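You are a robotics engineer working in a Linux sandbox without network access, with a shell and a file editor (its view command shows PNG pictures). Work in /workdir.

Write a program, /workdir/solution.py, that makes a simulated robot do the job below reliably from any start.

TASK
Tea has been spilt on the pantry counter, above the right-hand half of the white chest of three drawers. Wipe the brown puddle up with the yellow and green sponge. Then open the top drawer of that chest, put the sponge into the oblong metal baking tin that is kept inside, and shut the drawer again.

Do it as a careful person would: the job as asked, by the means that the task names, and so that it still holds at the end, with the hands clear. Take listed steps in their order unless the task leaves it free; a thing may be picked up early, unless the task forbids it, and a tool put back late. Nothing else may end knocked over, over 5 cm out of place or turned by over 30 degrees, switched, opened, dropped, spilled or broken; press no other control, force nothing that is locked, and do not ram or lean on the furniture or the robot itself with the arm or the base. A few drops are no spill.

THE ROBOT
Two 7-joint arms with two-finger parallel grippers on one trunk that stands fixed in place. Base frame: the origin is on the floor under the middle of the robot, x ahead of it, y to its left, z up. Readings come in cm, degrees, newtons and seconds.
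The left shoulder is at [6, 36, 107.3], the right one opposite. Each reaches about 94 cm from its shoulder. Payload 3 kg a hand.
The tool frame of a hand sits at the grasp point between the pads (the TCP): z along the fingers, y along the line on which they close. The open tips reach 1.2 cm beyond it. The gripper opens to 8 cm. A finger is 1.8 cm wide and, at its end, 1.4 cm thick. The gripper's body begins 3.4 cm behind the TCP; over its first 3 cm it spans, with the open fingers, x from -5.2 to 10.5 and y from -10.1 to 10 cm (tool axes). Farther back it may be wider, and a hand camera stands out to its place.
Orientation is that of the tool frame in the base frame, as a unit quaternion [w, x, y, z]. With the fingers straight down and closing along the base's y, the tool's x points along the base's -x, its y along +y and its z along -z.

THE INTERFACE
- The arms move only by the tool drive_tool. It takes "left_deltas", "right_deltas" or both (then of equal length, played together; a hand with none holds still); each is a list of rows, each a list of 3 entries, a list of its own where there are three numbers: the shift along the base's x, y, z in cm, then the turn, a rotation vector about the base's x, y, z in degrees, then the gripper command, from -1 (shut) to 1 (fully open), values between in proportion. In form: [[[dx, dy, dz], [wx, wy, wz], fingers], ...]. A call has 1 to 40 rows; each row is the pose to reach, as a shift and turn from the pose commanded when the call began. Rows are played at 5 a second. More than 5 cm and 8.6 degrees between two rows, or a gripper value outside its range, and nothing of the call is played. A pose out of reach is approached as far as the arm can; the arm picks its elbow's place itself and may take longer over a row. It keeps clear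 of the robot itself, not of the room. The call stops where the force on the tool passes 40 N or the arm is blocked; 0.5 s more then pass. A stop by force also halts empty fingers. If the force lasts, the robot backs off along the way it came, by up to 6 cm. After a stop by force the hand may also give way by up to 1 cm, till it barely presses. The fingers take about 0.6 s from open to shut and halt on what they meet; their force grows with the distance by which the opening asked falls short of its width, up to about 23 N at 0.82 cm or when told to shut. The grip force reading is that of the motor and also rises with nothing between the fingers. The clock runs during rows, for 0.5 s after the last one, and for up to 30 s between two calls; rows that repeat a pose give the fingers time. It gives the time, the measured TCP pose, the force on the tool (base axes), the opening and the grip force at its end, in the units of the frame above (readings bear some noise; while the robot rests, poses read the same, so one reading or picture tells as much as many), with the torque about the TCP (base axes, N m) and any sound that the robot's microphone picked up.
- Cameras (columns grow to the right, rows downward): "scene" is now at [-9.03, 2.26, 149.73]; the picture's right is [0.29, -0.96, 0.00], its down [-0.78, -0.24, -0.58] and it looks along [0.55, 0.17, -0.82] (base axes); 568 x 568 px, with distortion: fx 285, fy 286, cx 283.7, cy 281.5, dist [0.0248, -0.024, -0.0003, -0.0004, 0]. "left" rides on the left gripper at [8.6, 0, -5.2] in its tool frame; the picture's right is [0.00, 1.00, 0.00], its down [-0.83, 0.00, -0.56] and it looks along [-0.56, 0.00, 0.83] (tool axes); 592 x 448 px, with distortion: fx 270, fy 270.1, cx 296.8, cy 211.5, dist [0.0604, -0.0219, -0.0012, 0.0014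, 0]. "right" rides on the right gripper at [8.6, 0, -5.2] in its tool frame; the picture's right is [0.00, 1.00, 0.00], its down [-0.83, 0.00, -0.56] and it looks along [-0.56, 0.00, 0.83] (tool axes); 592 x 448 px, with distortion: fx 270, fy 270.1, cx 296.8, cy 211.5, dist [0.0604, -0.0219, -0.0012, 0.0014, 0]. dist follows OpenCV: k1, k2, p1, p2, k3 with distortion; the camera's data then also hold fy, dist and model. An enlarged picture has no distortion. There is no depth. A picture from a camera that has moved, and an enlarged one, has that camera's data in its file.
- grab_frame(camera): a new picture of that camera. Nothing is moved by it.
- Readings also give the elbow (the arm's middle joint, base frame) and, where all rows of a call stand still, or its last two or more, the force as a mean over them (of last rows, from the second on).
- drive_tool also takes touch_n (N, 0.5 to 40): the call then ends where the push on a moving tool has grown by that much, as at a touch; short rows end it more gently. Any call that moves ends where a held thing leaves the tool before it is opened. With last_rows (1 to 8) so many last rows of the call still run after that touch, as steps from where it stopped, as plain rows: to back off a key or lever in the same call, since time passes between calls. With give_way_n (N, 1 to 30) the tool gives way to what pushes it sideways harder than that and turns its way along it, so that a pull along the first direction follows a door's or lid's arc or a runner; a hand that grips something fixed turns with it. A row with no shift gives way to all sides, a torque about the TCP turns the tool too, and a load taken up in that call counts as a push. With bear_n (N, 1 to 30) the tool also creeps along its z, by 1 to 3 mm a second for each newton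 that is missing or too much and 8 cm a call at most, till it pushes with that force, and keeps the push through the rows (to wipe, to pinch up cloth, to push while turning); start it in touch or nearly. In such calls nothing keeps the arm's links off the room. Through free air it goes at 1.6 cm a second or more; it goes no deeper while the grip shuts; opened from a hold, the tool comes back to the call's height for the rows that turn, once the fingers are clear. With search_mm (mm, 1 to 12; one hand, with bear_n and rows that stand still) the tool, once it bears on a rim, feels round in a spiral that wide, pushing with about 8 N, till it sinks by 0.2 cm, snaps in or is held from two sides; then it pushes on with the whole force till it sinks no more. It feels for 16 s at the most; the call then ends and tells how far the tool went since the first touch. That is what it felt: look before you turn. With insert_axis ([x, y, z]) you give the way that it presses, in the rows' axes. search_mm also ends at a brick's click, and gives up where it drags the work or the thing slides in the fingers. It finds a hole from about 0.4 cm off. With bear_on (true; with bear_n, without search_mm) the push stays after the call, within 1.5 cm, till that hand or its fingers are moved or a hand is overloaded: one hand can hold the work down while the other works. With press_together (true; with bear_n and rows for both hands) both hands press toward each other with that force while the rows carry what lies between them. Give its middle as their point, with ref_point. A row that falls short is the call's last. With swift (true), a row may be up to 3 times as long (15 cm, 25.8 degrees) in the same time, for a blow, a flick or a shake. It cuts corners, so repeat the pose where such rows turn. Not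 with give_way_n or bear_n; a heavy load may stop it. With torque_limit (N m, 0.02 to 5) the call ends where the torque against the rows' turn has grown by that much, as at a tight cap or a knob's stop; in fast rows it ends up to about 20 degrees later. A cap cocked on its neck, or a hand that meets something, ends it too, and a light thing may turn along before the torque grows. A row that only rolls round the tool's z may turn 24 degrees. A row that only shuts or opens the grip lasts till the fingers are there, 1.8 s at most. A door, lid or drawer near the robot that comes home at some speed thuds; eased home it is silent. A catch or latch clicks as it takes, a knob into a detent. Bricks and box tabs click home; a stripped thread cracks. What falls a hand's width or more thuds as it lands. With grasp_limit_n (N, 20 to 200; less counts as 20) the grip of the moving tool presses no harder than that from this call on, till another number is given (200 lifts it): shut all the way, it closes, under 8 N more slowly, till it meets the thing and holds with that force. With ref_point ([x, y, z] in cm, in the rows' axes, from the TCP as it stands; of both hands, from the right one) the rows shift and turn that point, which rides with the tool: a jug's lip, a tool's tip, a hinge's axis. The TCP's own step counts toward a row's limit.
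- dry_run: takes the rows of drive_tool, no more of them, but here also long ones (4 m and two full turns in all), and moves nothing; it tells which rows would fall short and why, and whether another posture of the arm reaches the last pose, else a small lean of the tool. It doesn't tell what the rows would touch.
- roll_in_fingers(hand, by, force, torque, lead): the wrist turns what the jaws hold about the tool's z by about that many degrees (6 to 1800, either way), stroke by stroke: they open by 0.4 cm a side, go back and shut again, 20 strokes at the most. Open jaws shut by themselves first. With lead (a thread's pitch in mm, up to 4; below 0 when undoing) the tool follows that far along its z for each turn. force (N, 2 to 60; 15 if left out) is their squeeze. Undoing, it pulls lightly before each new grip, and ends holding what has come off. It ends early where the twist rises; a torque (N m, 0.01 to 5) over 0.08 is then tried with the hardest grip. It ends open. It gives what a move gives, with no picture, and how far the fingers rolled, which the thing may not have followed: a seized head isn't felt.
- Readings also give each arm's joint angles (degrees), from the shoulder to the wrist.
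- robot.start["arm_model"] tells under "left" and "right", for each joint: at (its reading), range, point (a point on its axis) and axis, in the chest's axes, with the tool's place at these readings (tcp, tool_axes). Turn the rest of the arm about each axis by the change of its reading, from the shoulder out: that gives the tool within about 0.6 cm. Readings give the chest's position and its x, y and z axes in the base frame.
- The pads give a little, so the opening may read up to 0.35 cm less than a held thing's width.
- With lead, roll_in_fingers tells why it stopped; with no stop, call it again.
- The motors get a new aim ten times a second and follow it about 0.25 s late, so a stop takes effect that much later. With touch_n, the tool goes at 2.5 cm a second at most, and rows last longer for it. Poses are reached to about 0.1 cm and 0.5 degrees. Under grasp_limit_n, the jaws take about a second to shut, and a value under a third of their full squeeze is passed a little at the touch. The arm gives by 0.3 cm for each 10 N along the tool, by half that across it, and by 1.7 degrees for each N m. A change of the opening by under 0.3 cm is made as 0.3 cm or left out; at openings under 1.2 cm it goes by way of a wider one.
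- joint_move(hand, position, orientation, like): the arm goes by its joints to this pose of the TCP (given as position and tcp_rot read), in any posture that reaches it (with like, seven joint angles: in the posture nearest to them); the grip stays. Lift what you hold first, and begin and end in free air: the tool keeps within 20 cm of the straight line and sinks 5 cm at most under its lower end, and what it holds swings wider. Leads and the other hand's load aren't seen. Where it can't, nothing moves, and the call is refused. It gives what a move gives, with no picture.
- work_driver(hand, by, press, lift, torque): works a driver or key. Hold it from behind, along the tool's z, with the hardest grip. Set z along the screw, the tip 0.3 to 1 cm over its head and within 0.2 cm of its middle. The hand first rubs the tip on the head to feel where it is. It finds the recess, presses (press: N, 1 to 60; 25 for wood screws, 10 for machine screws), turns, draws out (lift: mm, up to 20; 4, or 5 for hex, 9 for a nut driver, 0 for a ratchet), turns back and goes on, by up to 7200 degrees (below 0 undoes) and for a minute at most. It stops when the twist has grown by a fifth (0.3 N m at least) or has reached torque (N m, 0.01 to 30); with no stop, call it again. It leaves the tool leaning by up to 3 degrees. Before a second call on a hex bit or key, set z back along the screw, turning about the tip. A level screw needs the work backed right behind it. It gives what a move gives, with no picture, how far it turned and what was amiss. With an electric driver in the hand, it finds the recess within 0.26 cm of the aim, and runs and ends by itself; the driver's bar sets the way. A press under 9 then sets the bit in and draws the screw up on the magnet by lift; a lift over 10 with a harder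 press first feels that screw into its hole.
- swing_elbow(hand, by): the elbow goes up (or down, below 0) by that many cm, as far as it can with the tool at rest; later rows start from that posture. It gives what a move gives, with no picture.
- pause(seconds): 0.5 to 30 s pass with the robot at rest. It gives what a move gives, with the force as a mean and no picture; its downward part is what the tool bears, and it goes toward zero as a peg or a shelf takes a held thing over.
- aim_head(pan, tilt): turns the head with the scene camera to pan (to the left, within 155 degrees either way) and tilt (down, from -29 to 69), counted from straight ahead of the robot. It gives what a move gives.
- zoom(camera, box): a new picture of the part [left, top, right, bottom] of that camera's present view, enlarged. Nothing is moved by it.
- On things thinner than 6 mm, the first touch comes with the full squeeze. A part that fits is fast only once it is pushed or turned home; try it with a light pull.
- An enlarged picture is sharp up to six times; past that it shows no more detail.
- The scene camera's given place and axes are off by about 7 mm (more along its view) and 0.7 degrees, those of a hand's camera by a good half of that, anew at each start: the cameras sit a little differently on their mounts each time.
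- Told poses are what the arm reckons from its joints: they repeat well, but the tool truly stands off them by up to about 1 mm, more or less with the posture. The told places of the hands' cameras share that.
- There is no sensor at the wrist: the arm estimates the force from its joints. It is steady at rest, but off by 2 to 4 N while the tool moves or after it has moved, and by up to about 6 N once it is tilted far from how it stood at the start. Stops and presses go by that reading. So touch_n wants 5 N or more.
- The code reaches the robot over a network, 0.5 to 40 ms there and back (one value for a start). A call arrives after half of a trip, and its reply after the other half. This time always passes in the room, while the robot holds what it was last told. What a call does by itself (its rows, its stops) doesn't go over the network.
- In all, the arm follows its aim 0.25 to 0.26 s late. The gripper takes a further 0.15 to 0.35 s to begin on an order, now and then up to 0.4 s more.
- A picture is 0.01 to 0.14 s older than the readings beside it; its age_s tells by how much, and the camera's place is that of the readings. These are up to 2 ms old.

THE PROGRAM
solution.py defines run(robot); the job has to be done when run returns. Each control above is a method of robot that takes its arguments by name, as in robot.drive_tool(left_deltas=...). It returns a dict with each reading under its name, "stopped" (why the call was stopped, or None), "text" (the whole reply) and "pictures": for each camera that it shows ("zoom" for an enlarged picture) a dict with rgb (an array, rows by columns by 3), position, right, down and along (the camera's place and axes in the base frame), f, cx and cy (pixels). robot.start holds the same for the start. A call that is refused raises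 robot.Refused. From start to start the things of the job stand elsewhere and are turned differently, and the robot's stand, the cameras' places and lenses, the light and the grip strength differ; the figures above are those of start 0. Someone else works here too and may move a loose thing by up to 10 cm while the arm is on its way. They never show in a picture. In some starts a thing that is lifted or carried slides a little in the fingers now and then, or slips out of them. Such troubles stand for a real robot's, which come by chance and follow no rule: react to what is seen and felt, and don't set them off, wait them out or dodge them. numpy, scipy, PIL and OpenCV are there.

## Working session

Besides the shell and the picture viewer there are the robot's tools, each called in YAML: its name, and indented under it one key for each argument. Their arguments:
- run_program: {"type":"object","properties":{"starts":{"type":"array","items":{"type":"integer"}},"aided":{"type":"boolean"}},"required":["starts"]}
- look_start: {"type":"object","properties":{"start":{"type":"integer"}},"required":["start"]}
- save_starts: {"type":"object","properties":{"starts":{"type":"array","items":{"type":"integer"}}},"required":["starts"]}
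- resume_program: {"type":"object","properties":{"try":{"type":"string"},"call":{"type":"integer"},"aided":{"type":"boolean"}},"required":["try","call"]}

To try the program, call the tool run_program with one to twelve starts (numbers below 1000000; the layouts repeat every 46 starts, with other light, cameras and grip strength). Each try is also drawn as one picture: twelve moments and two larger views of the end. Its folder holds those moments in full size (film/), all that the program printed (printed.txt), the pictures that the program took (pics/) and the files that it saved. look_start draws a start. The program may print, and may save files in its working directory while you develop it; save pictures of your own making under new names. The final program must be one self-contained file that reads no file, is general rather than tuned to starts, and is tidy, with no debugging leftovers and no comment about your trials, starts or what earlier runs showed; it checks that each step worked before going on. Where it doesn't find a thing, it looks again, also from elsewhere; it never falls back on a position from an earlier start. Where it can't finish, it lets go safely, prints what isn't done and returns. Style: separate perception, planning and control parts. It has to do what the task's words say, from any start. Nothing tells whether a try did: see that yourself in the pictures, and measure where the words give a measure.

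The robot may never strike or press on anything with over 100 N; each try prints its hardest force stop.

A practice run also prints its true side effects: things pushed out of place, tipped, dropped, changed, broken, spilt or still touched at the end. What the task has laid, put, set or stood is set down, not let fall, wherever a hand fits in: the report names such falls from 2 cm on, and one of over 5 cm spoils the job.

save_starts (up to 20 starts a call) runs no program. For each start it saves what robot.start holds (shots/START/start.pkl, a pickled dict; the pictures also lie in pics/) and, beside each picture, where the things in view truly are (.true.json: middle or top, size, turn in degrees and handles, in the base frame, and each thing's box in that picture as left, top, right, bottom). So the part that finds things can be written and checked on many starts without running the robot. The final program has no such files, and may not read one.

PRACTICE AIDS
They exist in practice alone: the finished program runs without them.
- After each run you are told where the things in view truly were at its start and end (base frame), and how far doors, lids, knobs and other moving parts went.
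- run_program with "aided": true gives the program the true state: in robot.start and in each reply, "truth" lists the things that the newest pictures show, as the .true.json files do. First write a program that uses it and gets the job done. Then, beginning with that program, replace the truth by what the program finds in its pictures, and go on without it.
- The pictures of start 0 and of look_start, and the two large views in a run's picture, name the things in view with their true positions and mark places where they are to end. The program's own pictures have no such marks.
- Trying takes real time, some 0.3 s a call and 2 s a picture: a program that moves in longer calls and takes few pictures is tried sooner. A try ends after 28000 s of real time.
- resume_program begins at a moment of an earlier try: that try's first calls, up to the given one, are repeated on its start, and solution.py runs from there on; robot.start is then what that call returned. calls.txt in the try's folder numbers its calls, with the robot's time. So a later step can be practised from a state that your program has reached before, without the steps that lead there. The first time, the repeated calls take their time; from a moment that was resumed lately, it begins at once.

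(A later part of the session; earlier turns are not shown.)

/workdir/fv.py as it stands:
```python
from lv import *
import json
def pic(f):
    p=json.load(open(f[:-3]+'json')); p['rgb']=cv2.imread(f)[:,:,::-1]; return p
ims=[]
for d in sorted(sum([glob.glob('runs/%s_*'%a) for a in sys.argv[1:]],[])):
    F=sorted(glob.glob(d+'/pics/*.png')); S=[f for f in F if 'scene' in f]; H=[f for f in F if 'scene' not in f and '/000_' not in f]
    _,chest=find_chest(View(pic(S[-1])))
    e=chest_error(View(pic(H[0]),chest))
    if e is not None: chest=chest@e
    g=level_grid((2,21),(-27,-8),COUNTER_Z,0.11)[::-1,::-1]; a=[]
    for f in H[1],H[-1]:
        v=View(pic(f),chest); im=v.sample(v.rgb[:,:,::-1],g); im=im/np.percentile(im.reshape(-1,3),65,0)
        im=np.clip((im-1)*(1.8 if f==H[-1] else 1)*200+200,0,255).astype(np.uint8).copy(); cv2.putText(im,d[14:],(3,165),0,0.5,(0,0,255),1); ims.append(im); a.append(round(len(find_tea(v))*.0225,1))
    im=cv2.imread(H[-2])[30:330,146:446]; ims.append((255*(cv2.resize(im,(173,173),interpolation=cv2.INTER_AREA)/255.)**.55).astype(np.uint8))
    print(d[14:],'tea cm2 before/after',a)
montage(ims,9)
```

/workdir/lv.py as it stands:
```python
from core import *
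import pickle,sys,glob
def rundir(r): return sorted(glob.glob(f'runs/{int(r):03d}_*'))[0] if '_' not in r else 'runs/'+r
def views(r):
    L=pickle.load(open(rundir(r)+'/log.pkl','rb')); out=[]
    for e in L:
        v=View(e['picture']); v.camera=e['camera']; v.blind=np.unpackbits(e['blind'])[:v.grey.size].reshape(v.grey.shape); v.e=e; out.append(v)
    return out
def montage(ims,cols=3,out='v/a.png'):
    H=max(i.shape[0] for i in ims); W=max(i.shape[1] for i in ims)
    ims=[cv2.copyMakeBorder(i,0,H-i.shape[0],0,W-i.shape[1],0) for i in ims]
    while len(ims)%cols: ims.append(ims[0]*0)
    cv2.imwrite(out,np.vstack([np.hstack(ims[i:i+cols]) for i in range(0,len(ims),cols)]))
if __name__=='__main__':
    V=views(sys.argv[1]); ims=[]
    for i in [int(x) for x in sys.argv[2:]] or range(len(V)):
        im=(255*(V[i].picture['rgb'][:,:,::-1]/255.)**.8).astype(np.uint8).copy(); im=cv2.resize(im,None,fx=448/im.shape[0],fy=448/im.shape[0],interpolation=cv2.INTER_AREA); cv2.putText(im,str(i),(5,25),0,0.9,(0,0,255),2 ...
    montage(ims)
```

View /workdir/v/a.png

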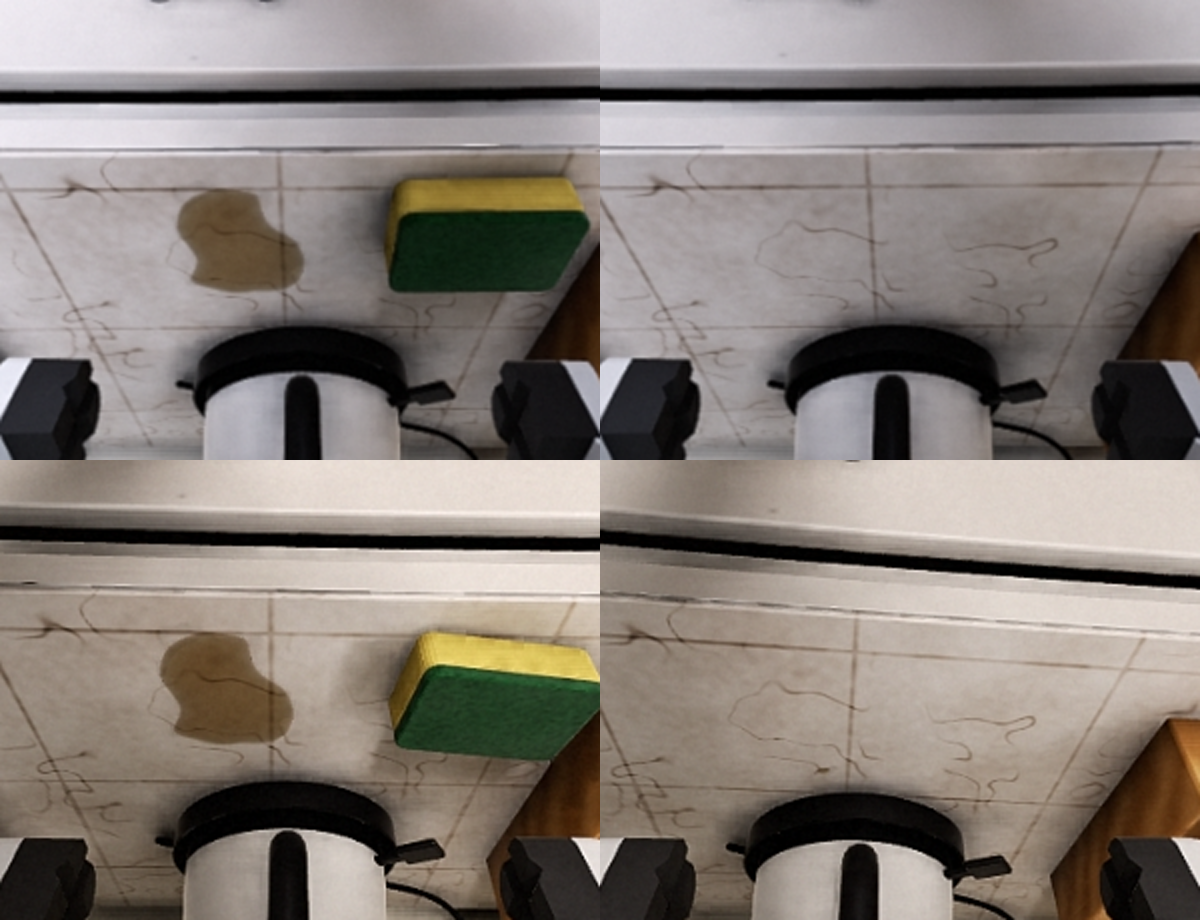

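run_program:
  starts: [856088,265389,199133,977734,83606,828911,498680,141532,728151,460674,676064,827110]

```text
start 856088: the program ran to its end; ended at 340 s after 124 calls; force stops 0; side effects: none; picture: runs/049_start856088/film.png
truly, at the start (base frame, cm): sponge middle [74.0, 15.1, 89.1]; top pantry drawer middle [74.5, 25.3, 67.0], slid to 0.0 (shut 0.0, open 29.6); loaf pan middle [98.5, 19.7, 64.4], turned 130.0 degrees; black tea box middle [57.9, 41.7, 90.3], turned -130.0 degrees; wooden tray middle [63.1, 44.0, 90.4], turned -135.0 degrees; chai tea box middle [51.2, 48.4, 90.3], turned -136.0 degrees; lemon tea box middle [65.5, 49.3, 90.3], turned -133.0 degrees; kettle switch middle [82.8, 27.2, 91.3], turned to 0.0 degrees (shut 0.0, open 14.0); kettle lid middle [93.3, 24.0, 109.0], turned to -0.0 degrees (shut 0.0, open 82.0); mint tea box middle [58.8, 56.0, 90.3], turned -139.0 degrees; kettle plug middle [91.9, 48.1, 103.0], turned -45.0 degrees; kettle middle [91.3, 22.0, 98.9], turned -135.0 degrees
truly, at the end (base frame, cm): sponge middle [91.8, 15.2, 63.4]; top pantry drawer middle [74.5, 25.3, 67.0], slid to 0.0 (shut 0.0, open 29.6); loaf pan middle [95.2, 18.0, 64.4], turned 131.0 degrees; chai tea box middle [51.2, 48.4, 90.3], turned -136.0 degrees; black tea box middle [57.9, 41.7, 90.3], turned -130.0 degrees; mint tea box middle [58.8, 56.0, 90.3], turned -139.0 degrees; wooden tray middle [63.1, 44.0, 90.4], turned -135.0 degrees; lemon tea box middle [65.5, 49.3, 90.3], turned -133.0 degrees; microwave timer dial middle [68.1, -61.9, 101.2], turned to 0.0 degrees (shut 0.0, open 180.0)
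truly, parts that move: top pantry drawer slides from 0 (shut) to 296 (open) mm: 0 at the start, 0 to 289.2 on the way, 0 at the end; kettle switch turns from 0 (shut) to 14 (open) degrees: 0 at the start, 0 to 0 on the way, 0 at the end; kettle lid turns from 0 (shut) to 82 (open) degrees: -0 at the start, -0 to -0 on the way, -0 at the end; microwave door turns from 0 (shut) to 95 (open) degrees: 0 at the start, 0 to 0 on the way, 0 at the end; rice cooker cook button slides from 0 (shut) to 3 (open) mm: -0 at the start, -0 to -0 on the way, -0 at the end; toaster cancel button slides from 0 (shut) to 2 (open) mm: -0 at the start, -0 to -0 on the way, -0 at the end; rice cooker stop button slides from 0 (shut) to 3 (open) mm: -0 at the start, -0 to -0 on the way, -0 at the end; toaster browning dial turns from 0 (shut) to 250 (open) degrees: 100 at the start, 100 to 100 on the way, 100 at the end
Done.

start 265389: the program ran to its end; ended at 301 s after 120 calls; force stops 0; side effects: none; picture: runs/049_start265389/film.png
truly, at the start (base frame, cm): sponge middle [64.6, 22.4, 89.1]; top pantry drawer middle [67.5, 32.3, 67.0], slid to 0.0 (shut 0.0, open 29.6); loaf pan middle [89.4, 23.2, 64.4], turned -135.0 degrees; black tea box middle [50.8, 48.7, 90.3], turned -130.0 degrees; chai tea box middle [44.1, 55.4, 90.3], turned -136.0 degrees; wooden tray middle [56.0, 51.1, 90.4], turned -135.0 degrees; lemon tea box middle [58.5, 56.4, 90.3], turned -133.0 degrees; mint tea box middle [51.7, 63.1, 90.3], turned -139.0 degrees; kettle switch middle [75.7, 34.2, 91.3], turned to 0.0 degrees (shut 0.0, open 14.0)
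truly, at the end (base frame, cm): sponge middle [88.0, 24.4, 63.4]; top pantry drawer middle [67.5, 32.3, 67.0], slid to 0.0 (shut 0.0, open 29.6); loaf pan middle [89.4, 23.2, 64.4], turned -135.0 degrees; chai tea box middle [44.1, 55.4, 90.3], turned -136.0 degrees; black tea box middle [50.8, 48.7, 90.3], turned -130.0 degrees; microwave timer dial middle [61.0, -54.8, 101.2], turned to 0.0 degrees (shut 0.0, open 180.0); wooden tray middle [56.0, 51.1, 90.4], turned -135.0 degrees; microwave start button middle [60.3, -56.6, 94.9], slid to -0.0 (shut 0.0, open 0.3); mint tea box middle [51.7, 63.1, 90.3], turned -139.0 degrees; microwave stop button middle [62.9, -54.0, 94.9], slid to -0.0 (shut 0.0, open 0.3); lemon tea box middle [58.5, 56.4, 90.3], turned -133.0 degrees; slotted wooden block middle [52.9, -72.7, 97.5], turned -139.0 degrees
truly, parts that move: top pantry drawer slides from 0 (shut) to 296 (open) mm: 0 at the start, 0 to 225.9 on the way, 0 at the end; kettle switch turns from 0 (shut) to 14 (open) degrees: 0 at the start, 0 to 0 on the way, 0 at the end; microwave timer dial turns from 0 (shut) to 180 (open) degrees: 0 at the start, 0 to 0 on the way, 0 at the end; microwave door turns from 0 (shut) to 95 (open) degrees: 0 at the start, 0 to 0 on the way, 0 at the end; microwave stop button slides from 0 (shut) to 3 (open) mm: -0 at the start, -0 to -0 on the way, -0 at the end; microwave start button slides from 0 (shut) to 3 (open) mm: -0 at the start, -0 to -0 on the way, -0 at the end; kettle lid turns from 0 (shut) to 82 (open) degrees: -0 at the start, -0 to -0 on the way, -0 at the end; rice cooker cook button slides from 0 (shut) to 3 (open) mm: -0 at the start, -0 to -0 on the way, -0 at the end
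Done.

start 199133: the program ran to its end; ended at 390 s after 142 calls; force stops 0; side effects: none; picture: runs/049_start199133/film.png
truly, at the start (base frame, cm): sponge middle [71.3, 20.0, 89.1]; top pantry drawer middle [74.5, 25.2, 67.0], slid to 0.0 (shut 0.0, open 29.6); loaf pan middle [102.5, 14.8, 64.4], turned 130.0 degrees; black tea box middle [57.9, 41.6, 90.3], turned -130.0 degrees; chai tea box middle [51.2, 48.4, 90.3], turned -136.0 degrees; wooden tray middle [63.1, 44.0, 90.4], turned -135.0 degrees; lemon tea box middle [65.5, 49.3, 90.3], turned -133.0 degrees; mint tea box middle [58.8, 56.0, 90.3], turned -139.0 degrees; kettle plug middle [91.9, 48.1, 103.0], turned -45.0 degrees; kettle switch middle [82.8, 27.2, 91.3], turned to 0.0 degrees (shut 0.0, open 14.0); kettle lid middle [93.3, 24.0, 109.0], turned to -0.0 degrees (shut 0.0, open 82.0)
truly, at the end (base frame, cm): sponge middle [98.1, 14.0, 63.4]; top pantry drawer middle [74.5, 25.2, 67.0], slid to 0.0 (shut 0.0, open 29.6); loaf pan middle [99.2, 14.5, 64.4], turned 126.0 degrees; chai tea box middle [51.2, 48.4, 90.3], turned -136.0 degrees; black tea box middle [57.9, 41.6, 90.3], turned -130.0 degrees; mint tea box middle [58.8, 56.0, 90.3], turned -139.0 degrees; wooden tray middle [63.1, 44.0, 90.4], turned -135.0 degrees; lemon tea box middle [65.5, 49.3, 90.3], turned -133.0 degrees; microwave timer dial middle [68.1, -61.9, 101.2], turned to 0.0 degrees (shut 0.0, open 180.0)
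truly, parts that move: top pantry drawer slides from 0 (shut) to 296 (open) mm: 0 at the start, 0 to 290.4 on the way, 0 at the end; kettle switch turns from 0 (shut) to 14 (open) degrees: 0 at the start, 0 to 0 on the way, 0 at the end; kettle lid turns from 0 (shut) to 82 (open) degrees: -0 at the start, -0 to -0 on the way, -0 at the end; microwave timer dial turns from 0 (shut) to 180 (open) degrees: 0 at the start, 0 to 0 on the way, 0 at the end; microwave stop button slides from 0 (shut) to 3 (open) mm: -0 at the start, -0 to -0 on the way, -0 at the end; microwave start button slides from 0 (shut) to 3 (open) mm: -0 at the start, -0 to -0 on the way, -0 at the end; microwave door turns from 0 (shut) to 95 (open) degrees: 0 at the start, 0 to 0 on the way, 0 at the end; toaster browning dial turns from 0 (shut) to 250 (open) degrees: 100 at the start, 100 to 100 on the way, 100 at the end
Done.

start 977734: the program ran to its end; ended at 326 s after 118 calls; force stops 0; side effects: none; picture: runs/049_start977734/film.png
truly, at the start (base frame, cm): sponge middle [65.3, 21.6, 89.1]; top pantry drawer middle [67.5, 32.3, 67.0], slid to 0.0 (shut 0.0, open 29.6); loaf pan middle [92.6, 25.4, 64.4], turned -57.0 degrees; black tea box middle [50.8, 48.7, 90.3], turned -130.0 degrees; wooden tray middle [56.0, 51.1, 90.4], turned -135.0 degrees; chai tea box middle [44.1, 55.4, 90.3], turned -136.0 degrees; lemon tea box middle [58.5, 56.4, 90.3], turned -133.0 degrees; kettle switch middle [75.7, 34.2, 91.3], turned to 0.0 degrees (shut 0.0, open 14.0); mint tea box middle [51.7, 63.1, 90.3], turned -139.0 degrees; kettle lid middle [86.3, 31.1, 109.0], turned to -0.0 degrees (shut 0.0, open 82.0); microwave door middle [77.3, -41.2, 98.7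], turned to 0.0 degrees (shut 0.0, open 95.0); toaster browning dial middle [92.7, -20.0, 91.3], turned to 100.0 degrees (shut 0.0, open 250.0); kettle plug middle [84.8, 55.2, 103.0], turned -45.0 degrees; kettle middle [84.2, 29.1, 98.9], turned -135.0 degrees; toaster cancel button middle [95.4, -14.6, 91.3], slid to -0.0 (shut 0.0, open 0.2); kettle cord middle [87.9, 41.8, 89.7]
truly, at the end (base frame, cm): sponge middle [85.6, 21.7, 63.4]; top pantry drawer middle [67.5, 32.3, 67.0], slid to 0.0 (shut 0.0, open 29.6); loaf pan middle [89.7, 24.5, 64.4], turned -55.0 degrees; chai tea box middle [44.1, 55.4, 90.3], turned -136.0 degrees; black tea box middle [50.8, 48.7, 90.3], turned -130.0 degrees; microwave timer dial middle [61.0, -54.8, 101.2], turned to 0.0 degrees (shut 0.0, open 180.0); microwave start button middle [60.3, -56.6, 94.9], slid to -0.0 (shut 0.0, open 0.3); wooden tray middle [56.0, 51.1, 90.4], turned -135.0 degrees; mint tea box middle [51.7, 63.1, 90.3], turned -139.0 degrees; microwave stop button middle [62.9, -54.0, 94.9], slid to -0.0 (shut 0.0, open 0.3); lemon tea box middle [58.5, 56.4, 90.3], turned -133.0 degrees; slotted wooden block middle [52.9, -72.7, 97.5], turned -139.0 degrees
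truly, parts that move: top pantry drawer slides from 0 (shut) to 296 (open) mm: 0 at the start, 0 to 220 on the way, 0 at the end; kettle switch turns from 0 (shut) to 14 (open) degrees: 0 at the start, 0 to 0 on the way, 0 at the end; kettle lid turns from 0 (shut) to 82 (open) degrees: -0 at the start, -0 to -0 on the way, -0 at the end; microwave door turns from 0 (shut) to 95 (open) degrees: 0 at the start, 0 to 0 on the way, 0 at the end; toaster browning dial turns from 0 (shut) to 250 (open) degrees: 100 at the start, 100 to 100 on the way, 100 at the end; toaster cancel button slides from 0 (shut) to 2 (open) mm: -0 at the start, -0 to -0 on the way, -0 at the end; microwave timer dial turns from 0 (shut) to 180 (open) degrees: 0 at the start, 0 to 0 on the way, 0 at the end; microwave stop button slides from 0 (shut) to 3 (open) mm: -0 at the start, -0 to -0 on the way, -0 at the end
Done.

start 83606: the program ran to its end; ended at 327 s after 124 calls; force stops 0; side effects: none; picture: runs/049_start83606/film.png
truly, at the start (base frame, cm): sponge middle [73.5, 18.4, 89.1]; top pantry drawer middle [74.5, 25.2, 67.0], slid to 0.0 (shut 0.0, open 29.6); loaf pan middle [99.6, 18.4, 64.4], turned 144.0 degrees; black tea box middle [57.9, 41.6, 90.3], turned -130.0 degrees; chai tea box middle [51.2, 48.4, 90.3], turned -136.0 degrees; wooden tray middle [63.1, 44.0, 90.4], turned -135.0 degrees; lemon tea box middle [65.5, 49.3, 90.3], turned -133.0 degrees; mint tea box middle [58.8, 56.0, 90.3], turned -139.0 degrees; kettle switch middle [82.8, 27.2, 91.3], turned to 0.0 degrees (shut 0.0, open 14.0)
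truly, at the end (base frame, cm): sponge middle [94.7, 14.8, 63.4]; top pantry drawer middle [74.5, 25.2, 67.0], slid to 0.0 (shut 0.0, open 29.6); loaf pan middle [97.1, 18.0, 64.4], turned 138.0 degrees; chai tea box middle [51.2, 48.4, 90.3], turned -136.0 degrees; black tea box middle [57.9, 41.6, 90.3], turned -130.0 degrees; mint tea box middle [58.8, 56.0, 90.3], turned -139.0 degrees; wooden tray middle [63.1, 44.0, 90.4], turned -135.0 degrees; microwave timer dial middle [68.1, -61.9, 101.2], turned to 0.0 degrees (shut 0.0, open 180.0); lemon tea box middle [65.5, 49.3, 90.3], turned -133.0 degrees
truly, parts that move: top pantry drawer slides from 0 (shut) to 296 (open) mm: 0 at the start, 0 to 289.8 on the way, 0 at the end; kettle switch turns from 0 (shut) to 14 (open) degrees: 0 at the start, 0 to 0 on the way, 0 at the end; microwave timer dial turns from 0 (shut) to 180 (open) degrees: 0 at the start, 0 to 0 on the way, 0 at the end; microwave stop button slides from 0 (shut) to 3 (open) mm: -0 at the start, -0 to -0 on the way, -0 at the end; microwave start button slides from 0 (shut) to 3 (open) mm: -0 at the start, -0 to -0 on the way, -0 at the end; microwave door turns from 0 (shut) to 95 (open) degrees: 0 at the start, 0 to 0 on the way, 0 at the end; kettle lid turns from 0 (shut) to 82 (open) degrees: -0 at the start, -0 to -0 on the way, -0 at the end; rice cooker cook button slides from 0 (shut) to 3 (open) mm: -0 at the start, -0 to -0 on the way, -0 at the end
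Done.

start 828911: the program ran to its end; ended at 291 s after 105 calls; force stops 0; side effects: none; picture: runs/049_start828911/film.png
truly, at the start (base frame, cm): sponge middle [58.5, -56.2, 89.1]; top pantry drawer middle [65.6, -49.9, 67.0], slid to 0.0 (shut 0.0, open 29.6); loaf pan middle [74.6, -71.8, 64.4], turned 180.0 degrees; chai tea box middle [65.4, -17.0, 90.3], turned 179.0 degrees; black tea box middle [65.4, -26.5, 90.3], turned -175.0 degrees; kettle switch middle [72.8, -54.3, 91.3], turned to 0.0 degrees (shut 0.0, open 14.0); kettle lid middle [78.0, -64.1, 109.0], turned to -0.0 degrees (shut 0.0, open 82.0); kettle middle [75.2, -64.0, 98.9], turned 180.0 degrees
truly, at the end (base frame, cm): top pantry drawer middle [65.6, -49.9, 67.0], slid to 0.0 (shut 0.0, open 29.6); loaf pan middle [74.6, -71.8, 64.4], turned 180.0 degrees
truly, parts that move: top pantry drawer slides from 0 (shut) to 296 (open) mm: 0 at the start, 0 to 289.1 on the way, 0 at the end; kettle switch turns from 0 (shut) to 14 (open) degrees: 0 at the start, 0 to 0 on the way, 0 at the end; kettle lid turns from 0 (shut) to 82 (open) degrees: -0 at the start, -0 to -0 on the way, -0 at the end; rice cooker cook button slides from 0 (shut) to 3 (open) mm: -0 at the start, -0 to -0 on the way, -0 at the end; toaster browning dial turns from 0 (shut) to 250 (open) degrees: 100 at the start, 100 to 100 on the way, 100 at the end; rice cooker stop button slides from 0 (shut) to 3 (open) mm: -0 at the start, -0 to -0 on the way, -0 at the end; middle pantry drawer slides from 0 (shut) to 296 (open) mm: 0 at the start, 0 to 0 on the way, 0 at the end; baking cupboard door turns from 0 (shut) to 105 (open) degrees: 0 at the start, 0 to 0 on the way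, 0 at the end
Done.

start 498680: the program ran to its end; ended at 309 s after 114 calls; force stops 0; side effects: none; picture: runs/049_start498680/film.png
truly, at the start (base frame, cm): sponge middle [64.9, 24.5, 89.1]; top pantry drawer middle [67.5, 32.3, 67.0], slid to 0.0 (shut 0.0, open 29.6); loaf pan middle [89.4, 23.2, 64.4], turned -135.0 degrees; black tea box middle [50.8, 48.7, 90.3], turned -130.0 degrees; chai tea box middle [44.1, 55.4, 90.3], turned -136.0 degrees; wooden tray middle [56.0, 51.1, 90.4], turned -135.0 degrees; lemon tea box middle [58.5, 56.4, 90.3], turned -133.0 degrees; mint tea box middle [51.7, 63.1, 90.3], turned -139.0 degrees; kettle plug middle [84.8, 55.2, 103.0], turned -45.0 degrees; kettle switch middle [75.7, 34.2, 91.3], turned to 0.0 degrees (shut 0.0, open 14.0); kettle lid middle [86.3, 31.1, 109.0], turned to -0.0 degrees (shut 0.0, open 82.0); toaster browning dial middle [92.7, -20.0, 91.3], turned to 100.0 degrees (shut 0.0, open 250.0); toaster cancel button middle [95.4, -14.6, 91.3], slid to -0.0 (shut 0.0, open 0.2); microwave door middle [77.3, -41.2, 98.7], turned to 0.0 degrees (shut 0.0, open 95.0)
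truly, at the end (base frame, cm): sponge middle [86.9, 25.6, 63.4]; top pantry drawer middle [67.5, 32.3, 67.0], slid to 0.0 (shut 0.0, open 29.6); loaf pan middle [89.4, 23.2, 64.4], turned -135.0 degrees; chai tea box middle [44.1, 55.4, 90.3], turned -136.0 degrees; black tea box middle [50.8, 48.7, 90.3], turned -130.0 degrees; microwave timer dial middle [61.0, -54.8, 101.2], turned to 0.0 degrees (shut 0.0, open 180.0); microwave start button middle [60.3, -56.6, 94.9], slid to -0.0 (shut 0.0, open 0.3); wooden tray middle [56.0, 51.1, 90.4], turned -135.0 degrees; mint tea box middle [51.7, 63.1, 90.3], turned -139.0 degrees; microwave stop button middle [62.9, -54.0, 94.9], slid to -0.0 (shut 0.0, open 0.3); lemon tea box middle [58.5, 56.4, 90.3], turned -133.0 degrees; slotted wooden block middle [52.9, -72.7, 97.5], turned -139.0 degrees
truly, parts that move: top pantry drawer slides from 0 (shut) to 296 (open) mm: 0 at the start, 0 to 224.8 on the way, 0 at the end; kettle switch turns from 0 (shut) to 14 (open) degrees: 0 at the start, 0 to 0 on the way, 0 at the end; kettle lid turns from 0 (shut) to 82 (open) degrees: -0 at the start, -0 to -0 on the way, -0 at the end; toaster browning dial turns from 0 (shut) to 250 (open) degrees: 100 at the start, 100 to 100 on the way, 100 at the end; toaster cancel button slides from 0 (shut) to 2 (open) mm: -0 at the start, -0 to -0 on the way, -0 at the end; microwave door turns from 0 (shut) to 95 (open) degrees: 0 at the start, 0 to 0 on the way, 0 at the end; rice cooker cook button slides from 0 (shut) to 3 (open) mm: -0 at the start, -0 to -0 on the way, -0 at the end; rice cooker stop button slides from 0 (shut) to 3 (open) mm: -0 at the start, -0 to -0 on the way, -0 at the end
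Done.

start 141532: the program ran to its end; ended at 324 s after 129 calls; force stops 0; side effects: none; picture: runs/049_start141532/film.png
truly, at the start (base frame, cm): sponge middle [57.0, -24.9, 89.1]; top pantry drawer middle [65.6, -19.9, 67.0], slid to 0.0 (shut 0.0, open 29.6); loaf pan middle [74.6, -41.8, 64.4], turned 180.0 degrees; black tea box middle [65.4, 3.5, 90.3], turned -175.0 degrees; chai tea box middle [65.4, 13.0, 90.3], turned 179.0 degrees; wooden tray middle [70.7, 1.5, 90.4], turned -180.0 degrees; lemon tea box middle [76.2, 3.5, 90.3], turned -178.0 degrees; mint tea box middle [76.2, 13.0, 90.3], turned 176.0 degrees; kettle lid middle [78.0, -34.1, 109.0], turned to -0.0 degrees (shut 0.0, open 82.0); kettle middle [75.2, -34.0, 98.9], turned 180.0 degrees; kettle switch middle [72.8, -24.3, 91.3], turned to 0.0 degrees (shut 0.0, open 14.0); rice cooker cook button middle [74.4, -57.2, 100.0], slid to -0.0 (shut 0.0, open 0.3); kettle plug middle [94.0, -16.0, 103.0], turned -90.0 degrees
truly, at the end (base frame, cm): sponge middle [74.4, -38.5, 63.4]; top pantry drawer middle [65.6, -19.9, 67.0], slid to 0.0 (shut 0.0, open 29.6); loaf pan middle [74.6, -41.8, 64.4], turned 180.0 degrees; microwave door middle [20.5, -78.8, 98.7], turned to 0.0 degrees (shut 0.0, open 95.0); toaster browning dial middle [46.4, -74.7, 91.3], turned to 100.0 degrees (shut 0.0, open 250.0); toaster cancel button middle [52.1, -72.8, 91.3], slid to -0.0 (shut 0.0, open 0.2)
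truly, parts that move: top pantry drawer slides from 0 (shut) to 296 (open) mm: 0 at the start, 0 to 294.4 on the way, 0 at the end; kettle lid turns from 0 (shut) to 82 (open) degrees: -0 at the start, -0 to -0 on the way, -0 at the end; kettle switch turns from 0 (shut) to 14 (open) degrees: 0 at the start, 0 to 0 on the way, 0 at the end; rice cooker cook button slides from 0 (shut) to 3 (open) mm: -0 at the start, -0 to -0 on the way, -0 at the end; microwave door turns from 0 (shut) to 95 (open) degrees: 0 at the start, 0 to 0 on the way, 0 at the end; toaster browning dial turns from 0 (shut) to 250 (open) degrees: 100 at the start, 100 to 100 on the way, 100 at the end; toaster cancel button slides from 0 (shut) to 2 (open) mm: -0 at the start, -0 to -0 on the way, -0 at the end; rice cooker stop button slides from 0 (shut) to 3 (open) mm: -0 at the start, -0 to -0 on the way, -0 at the end
Done.

start 728151: the program ran to its end; ended at 355 s after 129 calls; force stops 0; side effects: none; picture: runs/049_start728151/film.png
truly, at the start (base frame, cm): sponge middle [73.0, 16.8, 89.1]; top pantry drawer middle [74.5, 25.2, 67.0], slid to 0.0 (shut 0.0, open 29.6); loaf pan middle [96.4, 16.1, 64.4], turned -135.0 degrees; black tea box middle [57.9, 41.6, 90.3], turned -130.0 degrees; chai tea box middle [51.2, 48.4, 90.3], turned -136.0 degrees; wooden tray middle [63.1, 44.0, 90.4], turned -135.0 degrees; lemon tea box middle [65.5, 49.3, 90.3], turned -133.0 degrees; mint tea box middle [58.8, 56.0, 90.3], turned -139.0 degrees
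truly, at the end (base frame, cm): sponge middle [95.4, 16.9, 63.4]; top pantry drawer middle [74.5, 25.2, 67.0], slid to 0.0 (shut 0.0, open 29.6); loaf pan middle [96.4, 16.1, 64.4], turned -135.0 degrees; chai tea box middle [51.2, 48.4, 90.3], turned -136.0 degrees; black tea box middle [57.9, 41.6, 90.3], turned -130.0 degrees; wooden tray middle [63.1, 44.0, 90.4], turned -135.0 degrees; mint tea box middle [58.8, 56.0, 90.3], turned -139.0 degrees; lemon tea box middle [65.5, 49.3, 90.3], turned -133.0 degrees; microwave timer dial middle [68.1, -61.9, 101.2], turned to 0.0 degrees (shut 0.0, open 180.0)
truly, parts that move: top pantry drawer slides from 0 (shut) to 296 (open) mm: 0 at the start, 0 to 290.9 on the way, 0 at the end; microwave timer dial turns from 0 (shut) to 180 (open) degrees: 0 at the start, 0 to 0 on the way, 0 at the end; microwave stop button slides from 0 (shut) to 3 (open) mm: -0 at the start, -0 to -0 on the way, -0 at the end; microwave start button slides from 0 (shut) to 3 (open) mm: -0 at the start, -0 to -0 on the way, -0 at the end; microwave door turns from 0 (shut) to 95 (open) degrees: 0 at the start, 0 to 0 on the way, 0 at the end; kettle switch turns from 0 (shut) to 14 (open) degrees: 0 at the start, 0 to 0 on the way, 0 at the end; kettle lid turns from 0 (shut) to 82 (open) degrees: -0 at the start, -0 to -0 on the way, -0 at the end; rice cooker cook button slides from 0 (shut) to 3 (open) mm: -0 at the start, -0 to -0 on the way, -0 at the end
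Done.

start 460674: the program ran to its end; ended at 305 s after 112 calls; force stops 0; side effects: none; picture: runs/049_start460674/film.png
truly, at the start (base frame, cm): sponge middle [66.4, 23.3, 89.1]; top pantry drawer middle [67.5, 32.3, 67.0], slid to 0.0 (shut 0.0, open 29.6); loaf pan middle [89.4, 23.2, 64.4], turned -135.0 degrees; black tea box middle [50.8, 48.7, 90.3], turned -130.0 degrees; chai tea box middle [44.1, 55.4, 90.3], turned -136.0 degrees; wooden tray middle [56.0, 51.1, 90.4], turned -135.0 degrees; lemon tea box middle [58.5, 56.4, 90.3], turned -133.0 degrees; mint tea box middle [51.7, 63.1, 90.3], turned -139.0 degrees; kettle switch middle [75.7, 34.2, 91.3], turned to 0.0 degrees (shut 0.0, open 14.0); kettle plug middle [84.8, 55.2, 103.0], turned -45.0 degrees; kettle lid middle [86.3, 31.1, 109.0], turned to -0.0 degrees (shut 0.0, open 82.0); kettle middle [84.2, 29.1, 98.9], turned -135.0 degrees
truly, at the end (base frame, cm): sponge middle [88.6, 23.8, 63.4]; top pantry drawer middle [67.5, 32.3, 67.0], slid to 0.0 (shut 0.0, open 29.6); loaf pan middle [89.4, 23.2, 64.4], turned -135.0 degrees; chai tea box middle [44.1, 55.4, 90.3], turned -136.0 degrees; black tea box middle [50.8, 48.7, 90.3], turned -130.0 degrees; microwave timer dial middle [61.0, -54.8, 101.2], turned to 0.0 degrees (shut 0.0, open 180.0); wooden tray middle [56.0, 51.1, 90.4], turned -135.0 degrees; microwave start button middle [60.3, -56.6, 94.9], slid to -0.0 (shut 0.0, open 0.3); mint tea box middle [51.7, 63.1, 90.3], turned -139.0 degrees; microwave stop button middle [62.9, -54.0, 94.9], slid to -0.0 (shut 0.0, open 0.3); lemon tea box middle [58.5, 56.4, 90.3], turned -133.0 degrees; slotted wooden block middle [52.9, -72.7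, 97.5], turned -139.0 degrees
truly, parts that move: top pantry drawer slides from 0 (shut) to 296 (open) mm: 0 at the start, 0 to 222.2 on the way, 0 at the end; kettle switch turns from 0 (shut) to 14 (open) degrees: 0 at the start, 0 to 0 on the way, 0 at the end; kettle lid turns from 0 (shut) to 82 (open) degrees: -0 at the start, -0 to -0 on the way, -0 at the end; microwave timer dial turns from 0 (shut) to 180 (open) degrees: 0 at the start, 0 to 0 on the way, 0 at the end; microwave door turns from 0 (shut) to 95 (open) degrees: 0 at the start, 0 to 0 on the way, 0 at the end; microwave stop button slides from 0 (shut) to 3 (open) mm: -0 at the start, -0 to -0 on the way, -0 at the end; microwave start button slides from 0 (shut) to 3 (open) mm: -0 at the start, -0 to -0 on the way, -0 at the end; rice cooker cook button slides from 0 (shut) to 3 (open) mm: -0 at the start, -0 to -0 on the way, -0 at the end
Done.

start 676064: the program ran to its end; ended at 312 s after 128 calls; force stops 0; side effects: none; picture: runs/049_start676064/film.png
truly, at the start (base frame, cm): sponge middle [57.3, -24.8, 89.1]; top pantry drawer middle [65.5, -19.9, 67.0], slid to 0.0 (shut 0.0, open 29.6); loaf pan middle [74.5, -41.9, 64.4], turned 180.0 degrees; kettle lid middle [77.9, -34.1, 109.0], turned to -0.0 degrees (shut 0.0, open 82.0); black tea box middle [65.4, 3.5, 90.3], turned -175.0 degrees; kettle middle [75.1, -34.0, 98.9], turned 180.0 degrees; chai tea box middle [65.4, 13.0, 90.3], turned 179.0 degrees; rice cooker cook button middle [74.4, -57.2, 100.0], slid to -0.0 (shut 0.0, open 0.3); kettle switch middle [72.7, -24.4, 91.3], turned to 0.0 degrees (shut 0.0, open 14.0); toaster cancel button middle [52.1, -72.8, 91.3], slid to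 -0.0 (shut 0.0, open 0.2)
truly, at the end (base frame, cm): sponge middle [74.4, -39.4, 63.4]; top pantry drawer middle [65.5, -19.9, 67.0], slid to 0.0 (shut 0.0, open 29.6); loaf pan middle [74.5, -41.9, 64.4], turned 180.0 degrees; microwave door middle [20.5, -78.8, 98.7], turned to 0.0 degrees (shut 0.0, open 95.0); toaster browning dial middle [46.4, -74.7, 91.3], turned to 100.0 degrees (shut 0.0, open 250.0); toaster cancel button middle [52.1, -72.8, 91.3], slid to -0.0 (shut 0.0, open 0.2)
truly, parts that move: top pantry drawer slides from 0 (shut) to 296 (open) mm: 0 at the start, 0 to 294.9 on the way, 0 at the end; kettle lid turns from 0 (shut) to 82 (open) degrees: -0 at the start, -0 to -0 on the way, -0 at the end; rice cooker cook button slides from 0 (shut) to 3 (open) mm: -0 at the start, -0 to -0 on the way, -0 at the end; kettle switch turns from 0 (shut) to 14 (open) degrees: 0 at the start, 0 to 0 on the way, 0 at the end; toaster cancel button slides from 0 (shut) to 2 (open) mm: -0 at the start, -0 to -0 on the way, -0 at the end; microwave door turns from 0 (shut) to 95 (open) degrees: 0 at the start, 0 to 0 on the way, 0 at the end; toaster browning dial turns from 0 (shut) to 250 (open) degrees: 100 at the start, 100 to 100 on the way, 100 at the end; rice cooker stop button slides from 0 (shut) to 3 (open) mm: -0 at the start, -0 to -0 on the way, -0 at the end
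Done.

start 827110: the program ran to its end; ended at 313 s after 118 calls; force stops 0; side effects: none; picture: runs/049_start827110/film.png
truly, at the start (base frame, cm): sponge middle [66.4, 23.3, 89.1]; top pantry drawer middle [67.5, 32.3, 67.0], slid to 0.0 (shut 0.0, open 29.6); loaf pan middle [89.4, 23.1, 64.4], turned -135.0 degrees; black tea box middle [50.8, 48.7, 90.3], turned -130.0 degrees; chai tea box middle [44.1, 55.4, 90.3], turned -136.0 degrees; wooden tray middle [56.0, 51.1, 90.4], turned -135.0 degrees; lemon tea box middle [58.5, 56.4, 90.3], turned -133.0 degrees; mint tea box middle [51.8, 63.1, 90.3], turned -139.0 degrees; kettle switch middle [75.7, 34.2, 91.3], turned to 0.0 degrees (shut 0.0, open 14.0); kettle lid middle [86.3, 31.0, 109.0], turned to -0.0 degrees (shut 0.0, open 82.0); kettle plug middle [84.9, 55.2, 103.0], turned -45.0 degrees; kettle middle [84.3, 29.1, 98.9], turned -135.0 degrees
truly, at the end (base frame, cm): sponge middle [87.0, 25.8, 63.4]; top pantry drawer middle [67.5, 32.3, 67.0], slid to 0.0 (shut 0.0, open 29.6); loaf pan middle [89.4, 23.1, 64.4], turned -135.0 degrees; chai tea box middle [44.1, 55.4, 90.3], turned -136.0 degrees; black tea box middle [50.8, 48.7, 90.3], turned -130.0 degrees; microwave timer dial middle [61.0, -54.8, 101.2], turned to 0.0 degrees (shut 0.0, open 180.0); wooden tray middle [56.0, 51.1, 90.4], turned -135.0 degrees; microwave start button middle [60.3, -56.6, 94.9], slid to -0.0 (shut 0.0, open 0.3); mint tea box middle [51.8, 63.1, 90.3], turned -139.0 degrees; microwave stop button middle [62.9, -54.0, 94.9], slid to -0.0 (shut 0.0, open 0.3); lemon tea box middle [58.5, 56.4, 90.3], turned -133.0 degrees; slotted wooden block middle [52.8, -72.7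, 97.5], turned -139.0 degrees
truly, parts that move: top pantry drawer slides from 0 (shut) to 296 (open) mm: 0 at the start, 0 to 228.1 on the way, 0 at the end; kettle switch turns from 0 (shut) to 14 (open) degrees: 0 at the start, 0 to 0 on the way, 0 at the end; kettle lid turns from 0 (shut) to 82 (open) degrees: -0 at the start, -0 to -0 on the way, -0 at the end; microwave timer dial turns from 0 (shut) to 180 (open) degrees: 0 at the start, 0 to 0 on the way, 0 at the end; microwave door turns from 0 (shut) to 95 (open) degrees: 0 at the start, 0 to 0 on the way, 0 at the end; microwave stop button slides from 0 (shut) to 3 (open) mm: -0 at the start, -0 to -0 on the way, -0 at the end; microwave start button slides from 0 (shut) to 3 (open) mm: -0 at the start, -0 to -0 on the way, -0 at the end; rice cooker cook button slides from 0 (shut) to 3 (open) mm: -0 at the start, -0 to -0 on the way, -0 at the end
Done.
```

```bash
cd /workdir && export OMP_NUM_THREADS=1 && cmp solution.py final_048.py && echo unchanged; python3 fv.py 049 2>/dev/null
```

```text
unchanged
141532 tea cm2 before/after [55.7, 0.0]
199133 tea cm2 before/after [50.6, 0.0]
265389 tea cm2 before/after [52.6, 0.0]
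460674 tea cm2 before/after [51.0, 0.0]
498680 tea cm2 before/after [54.8, 0.0]
676064 tea cm2 before/after [53.9, 0.0]
728151 tea cm2 before/after [49.1, 0.0]
827110 tea cm2 before/after [54.4, 0.0]
828911 tea cm2 before/after [55.1, 0.0]
83606 tea cm2 before/after [54.2, 0.0]
856088 tea cm2 before/after [55.3, 0.0]
977734 tea cm2 before/after [48.7, 0.0]
```

View /workdir/v/a.png

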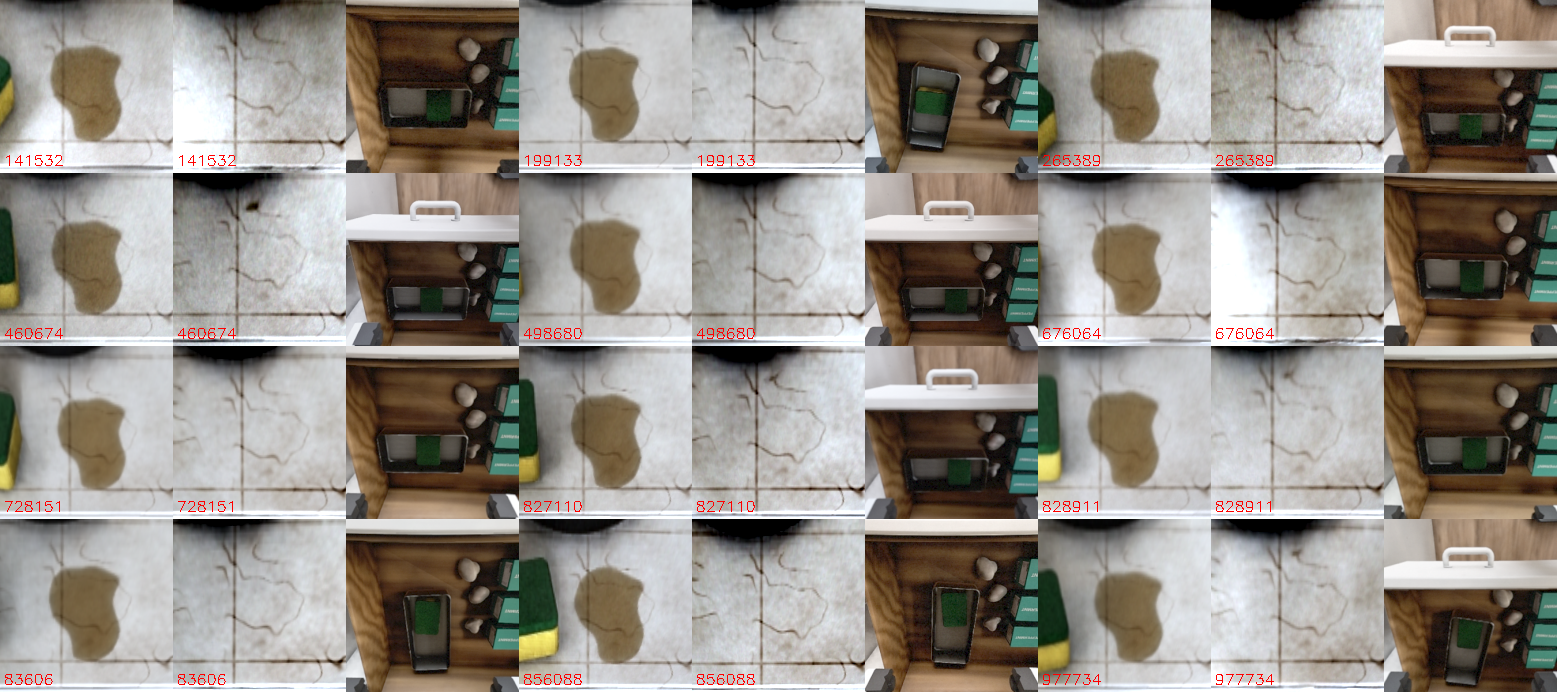

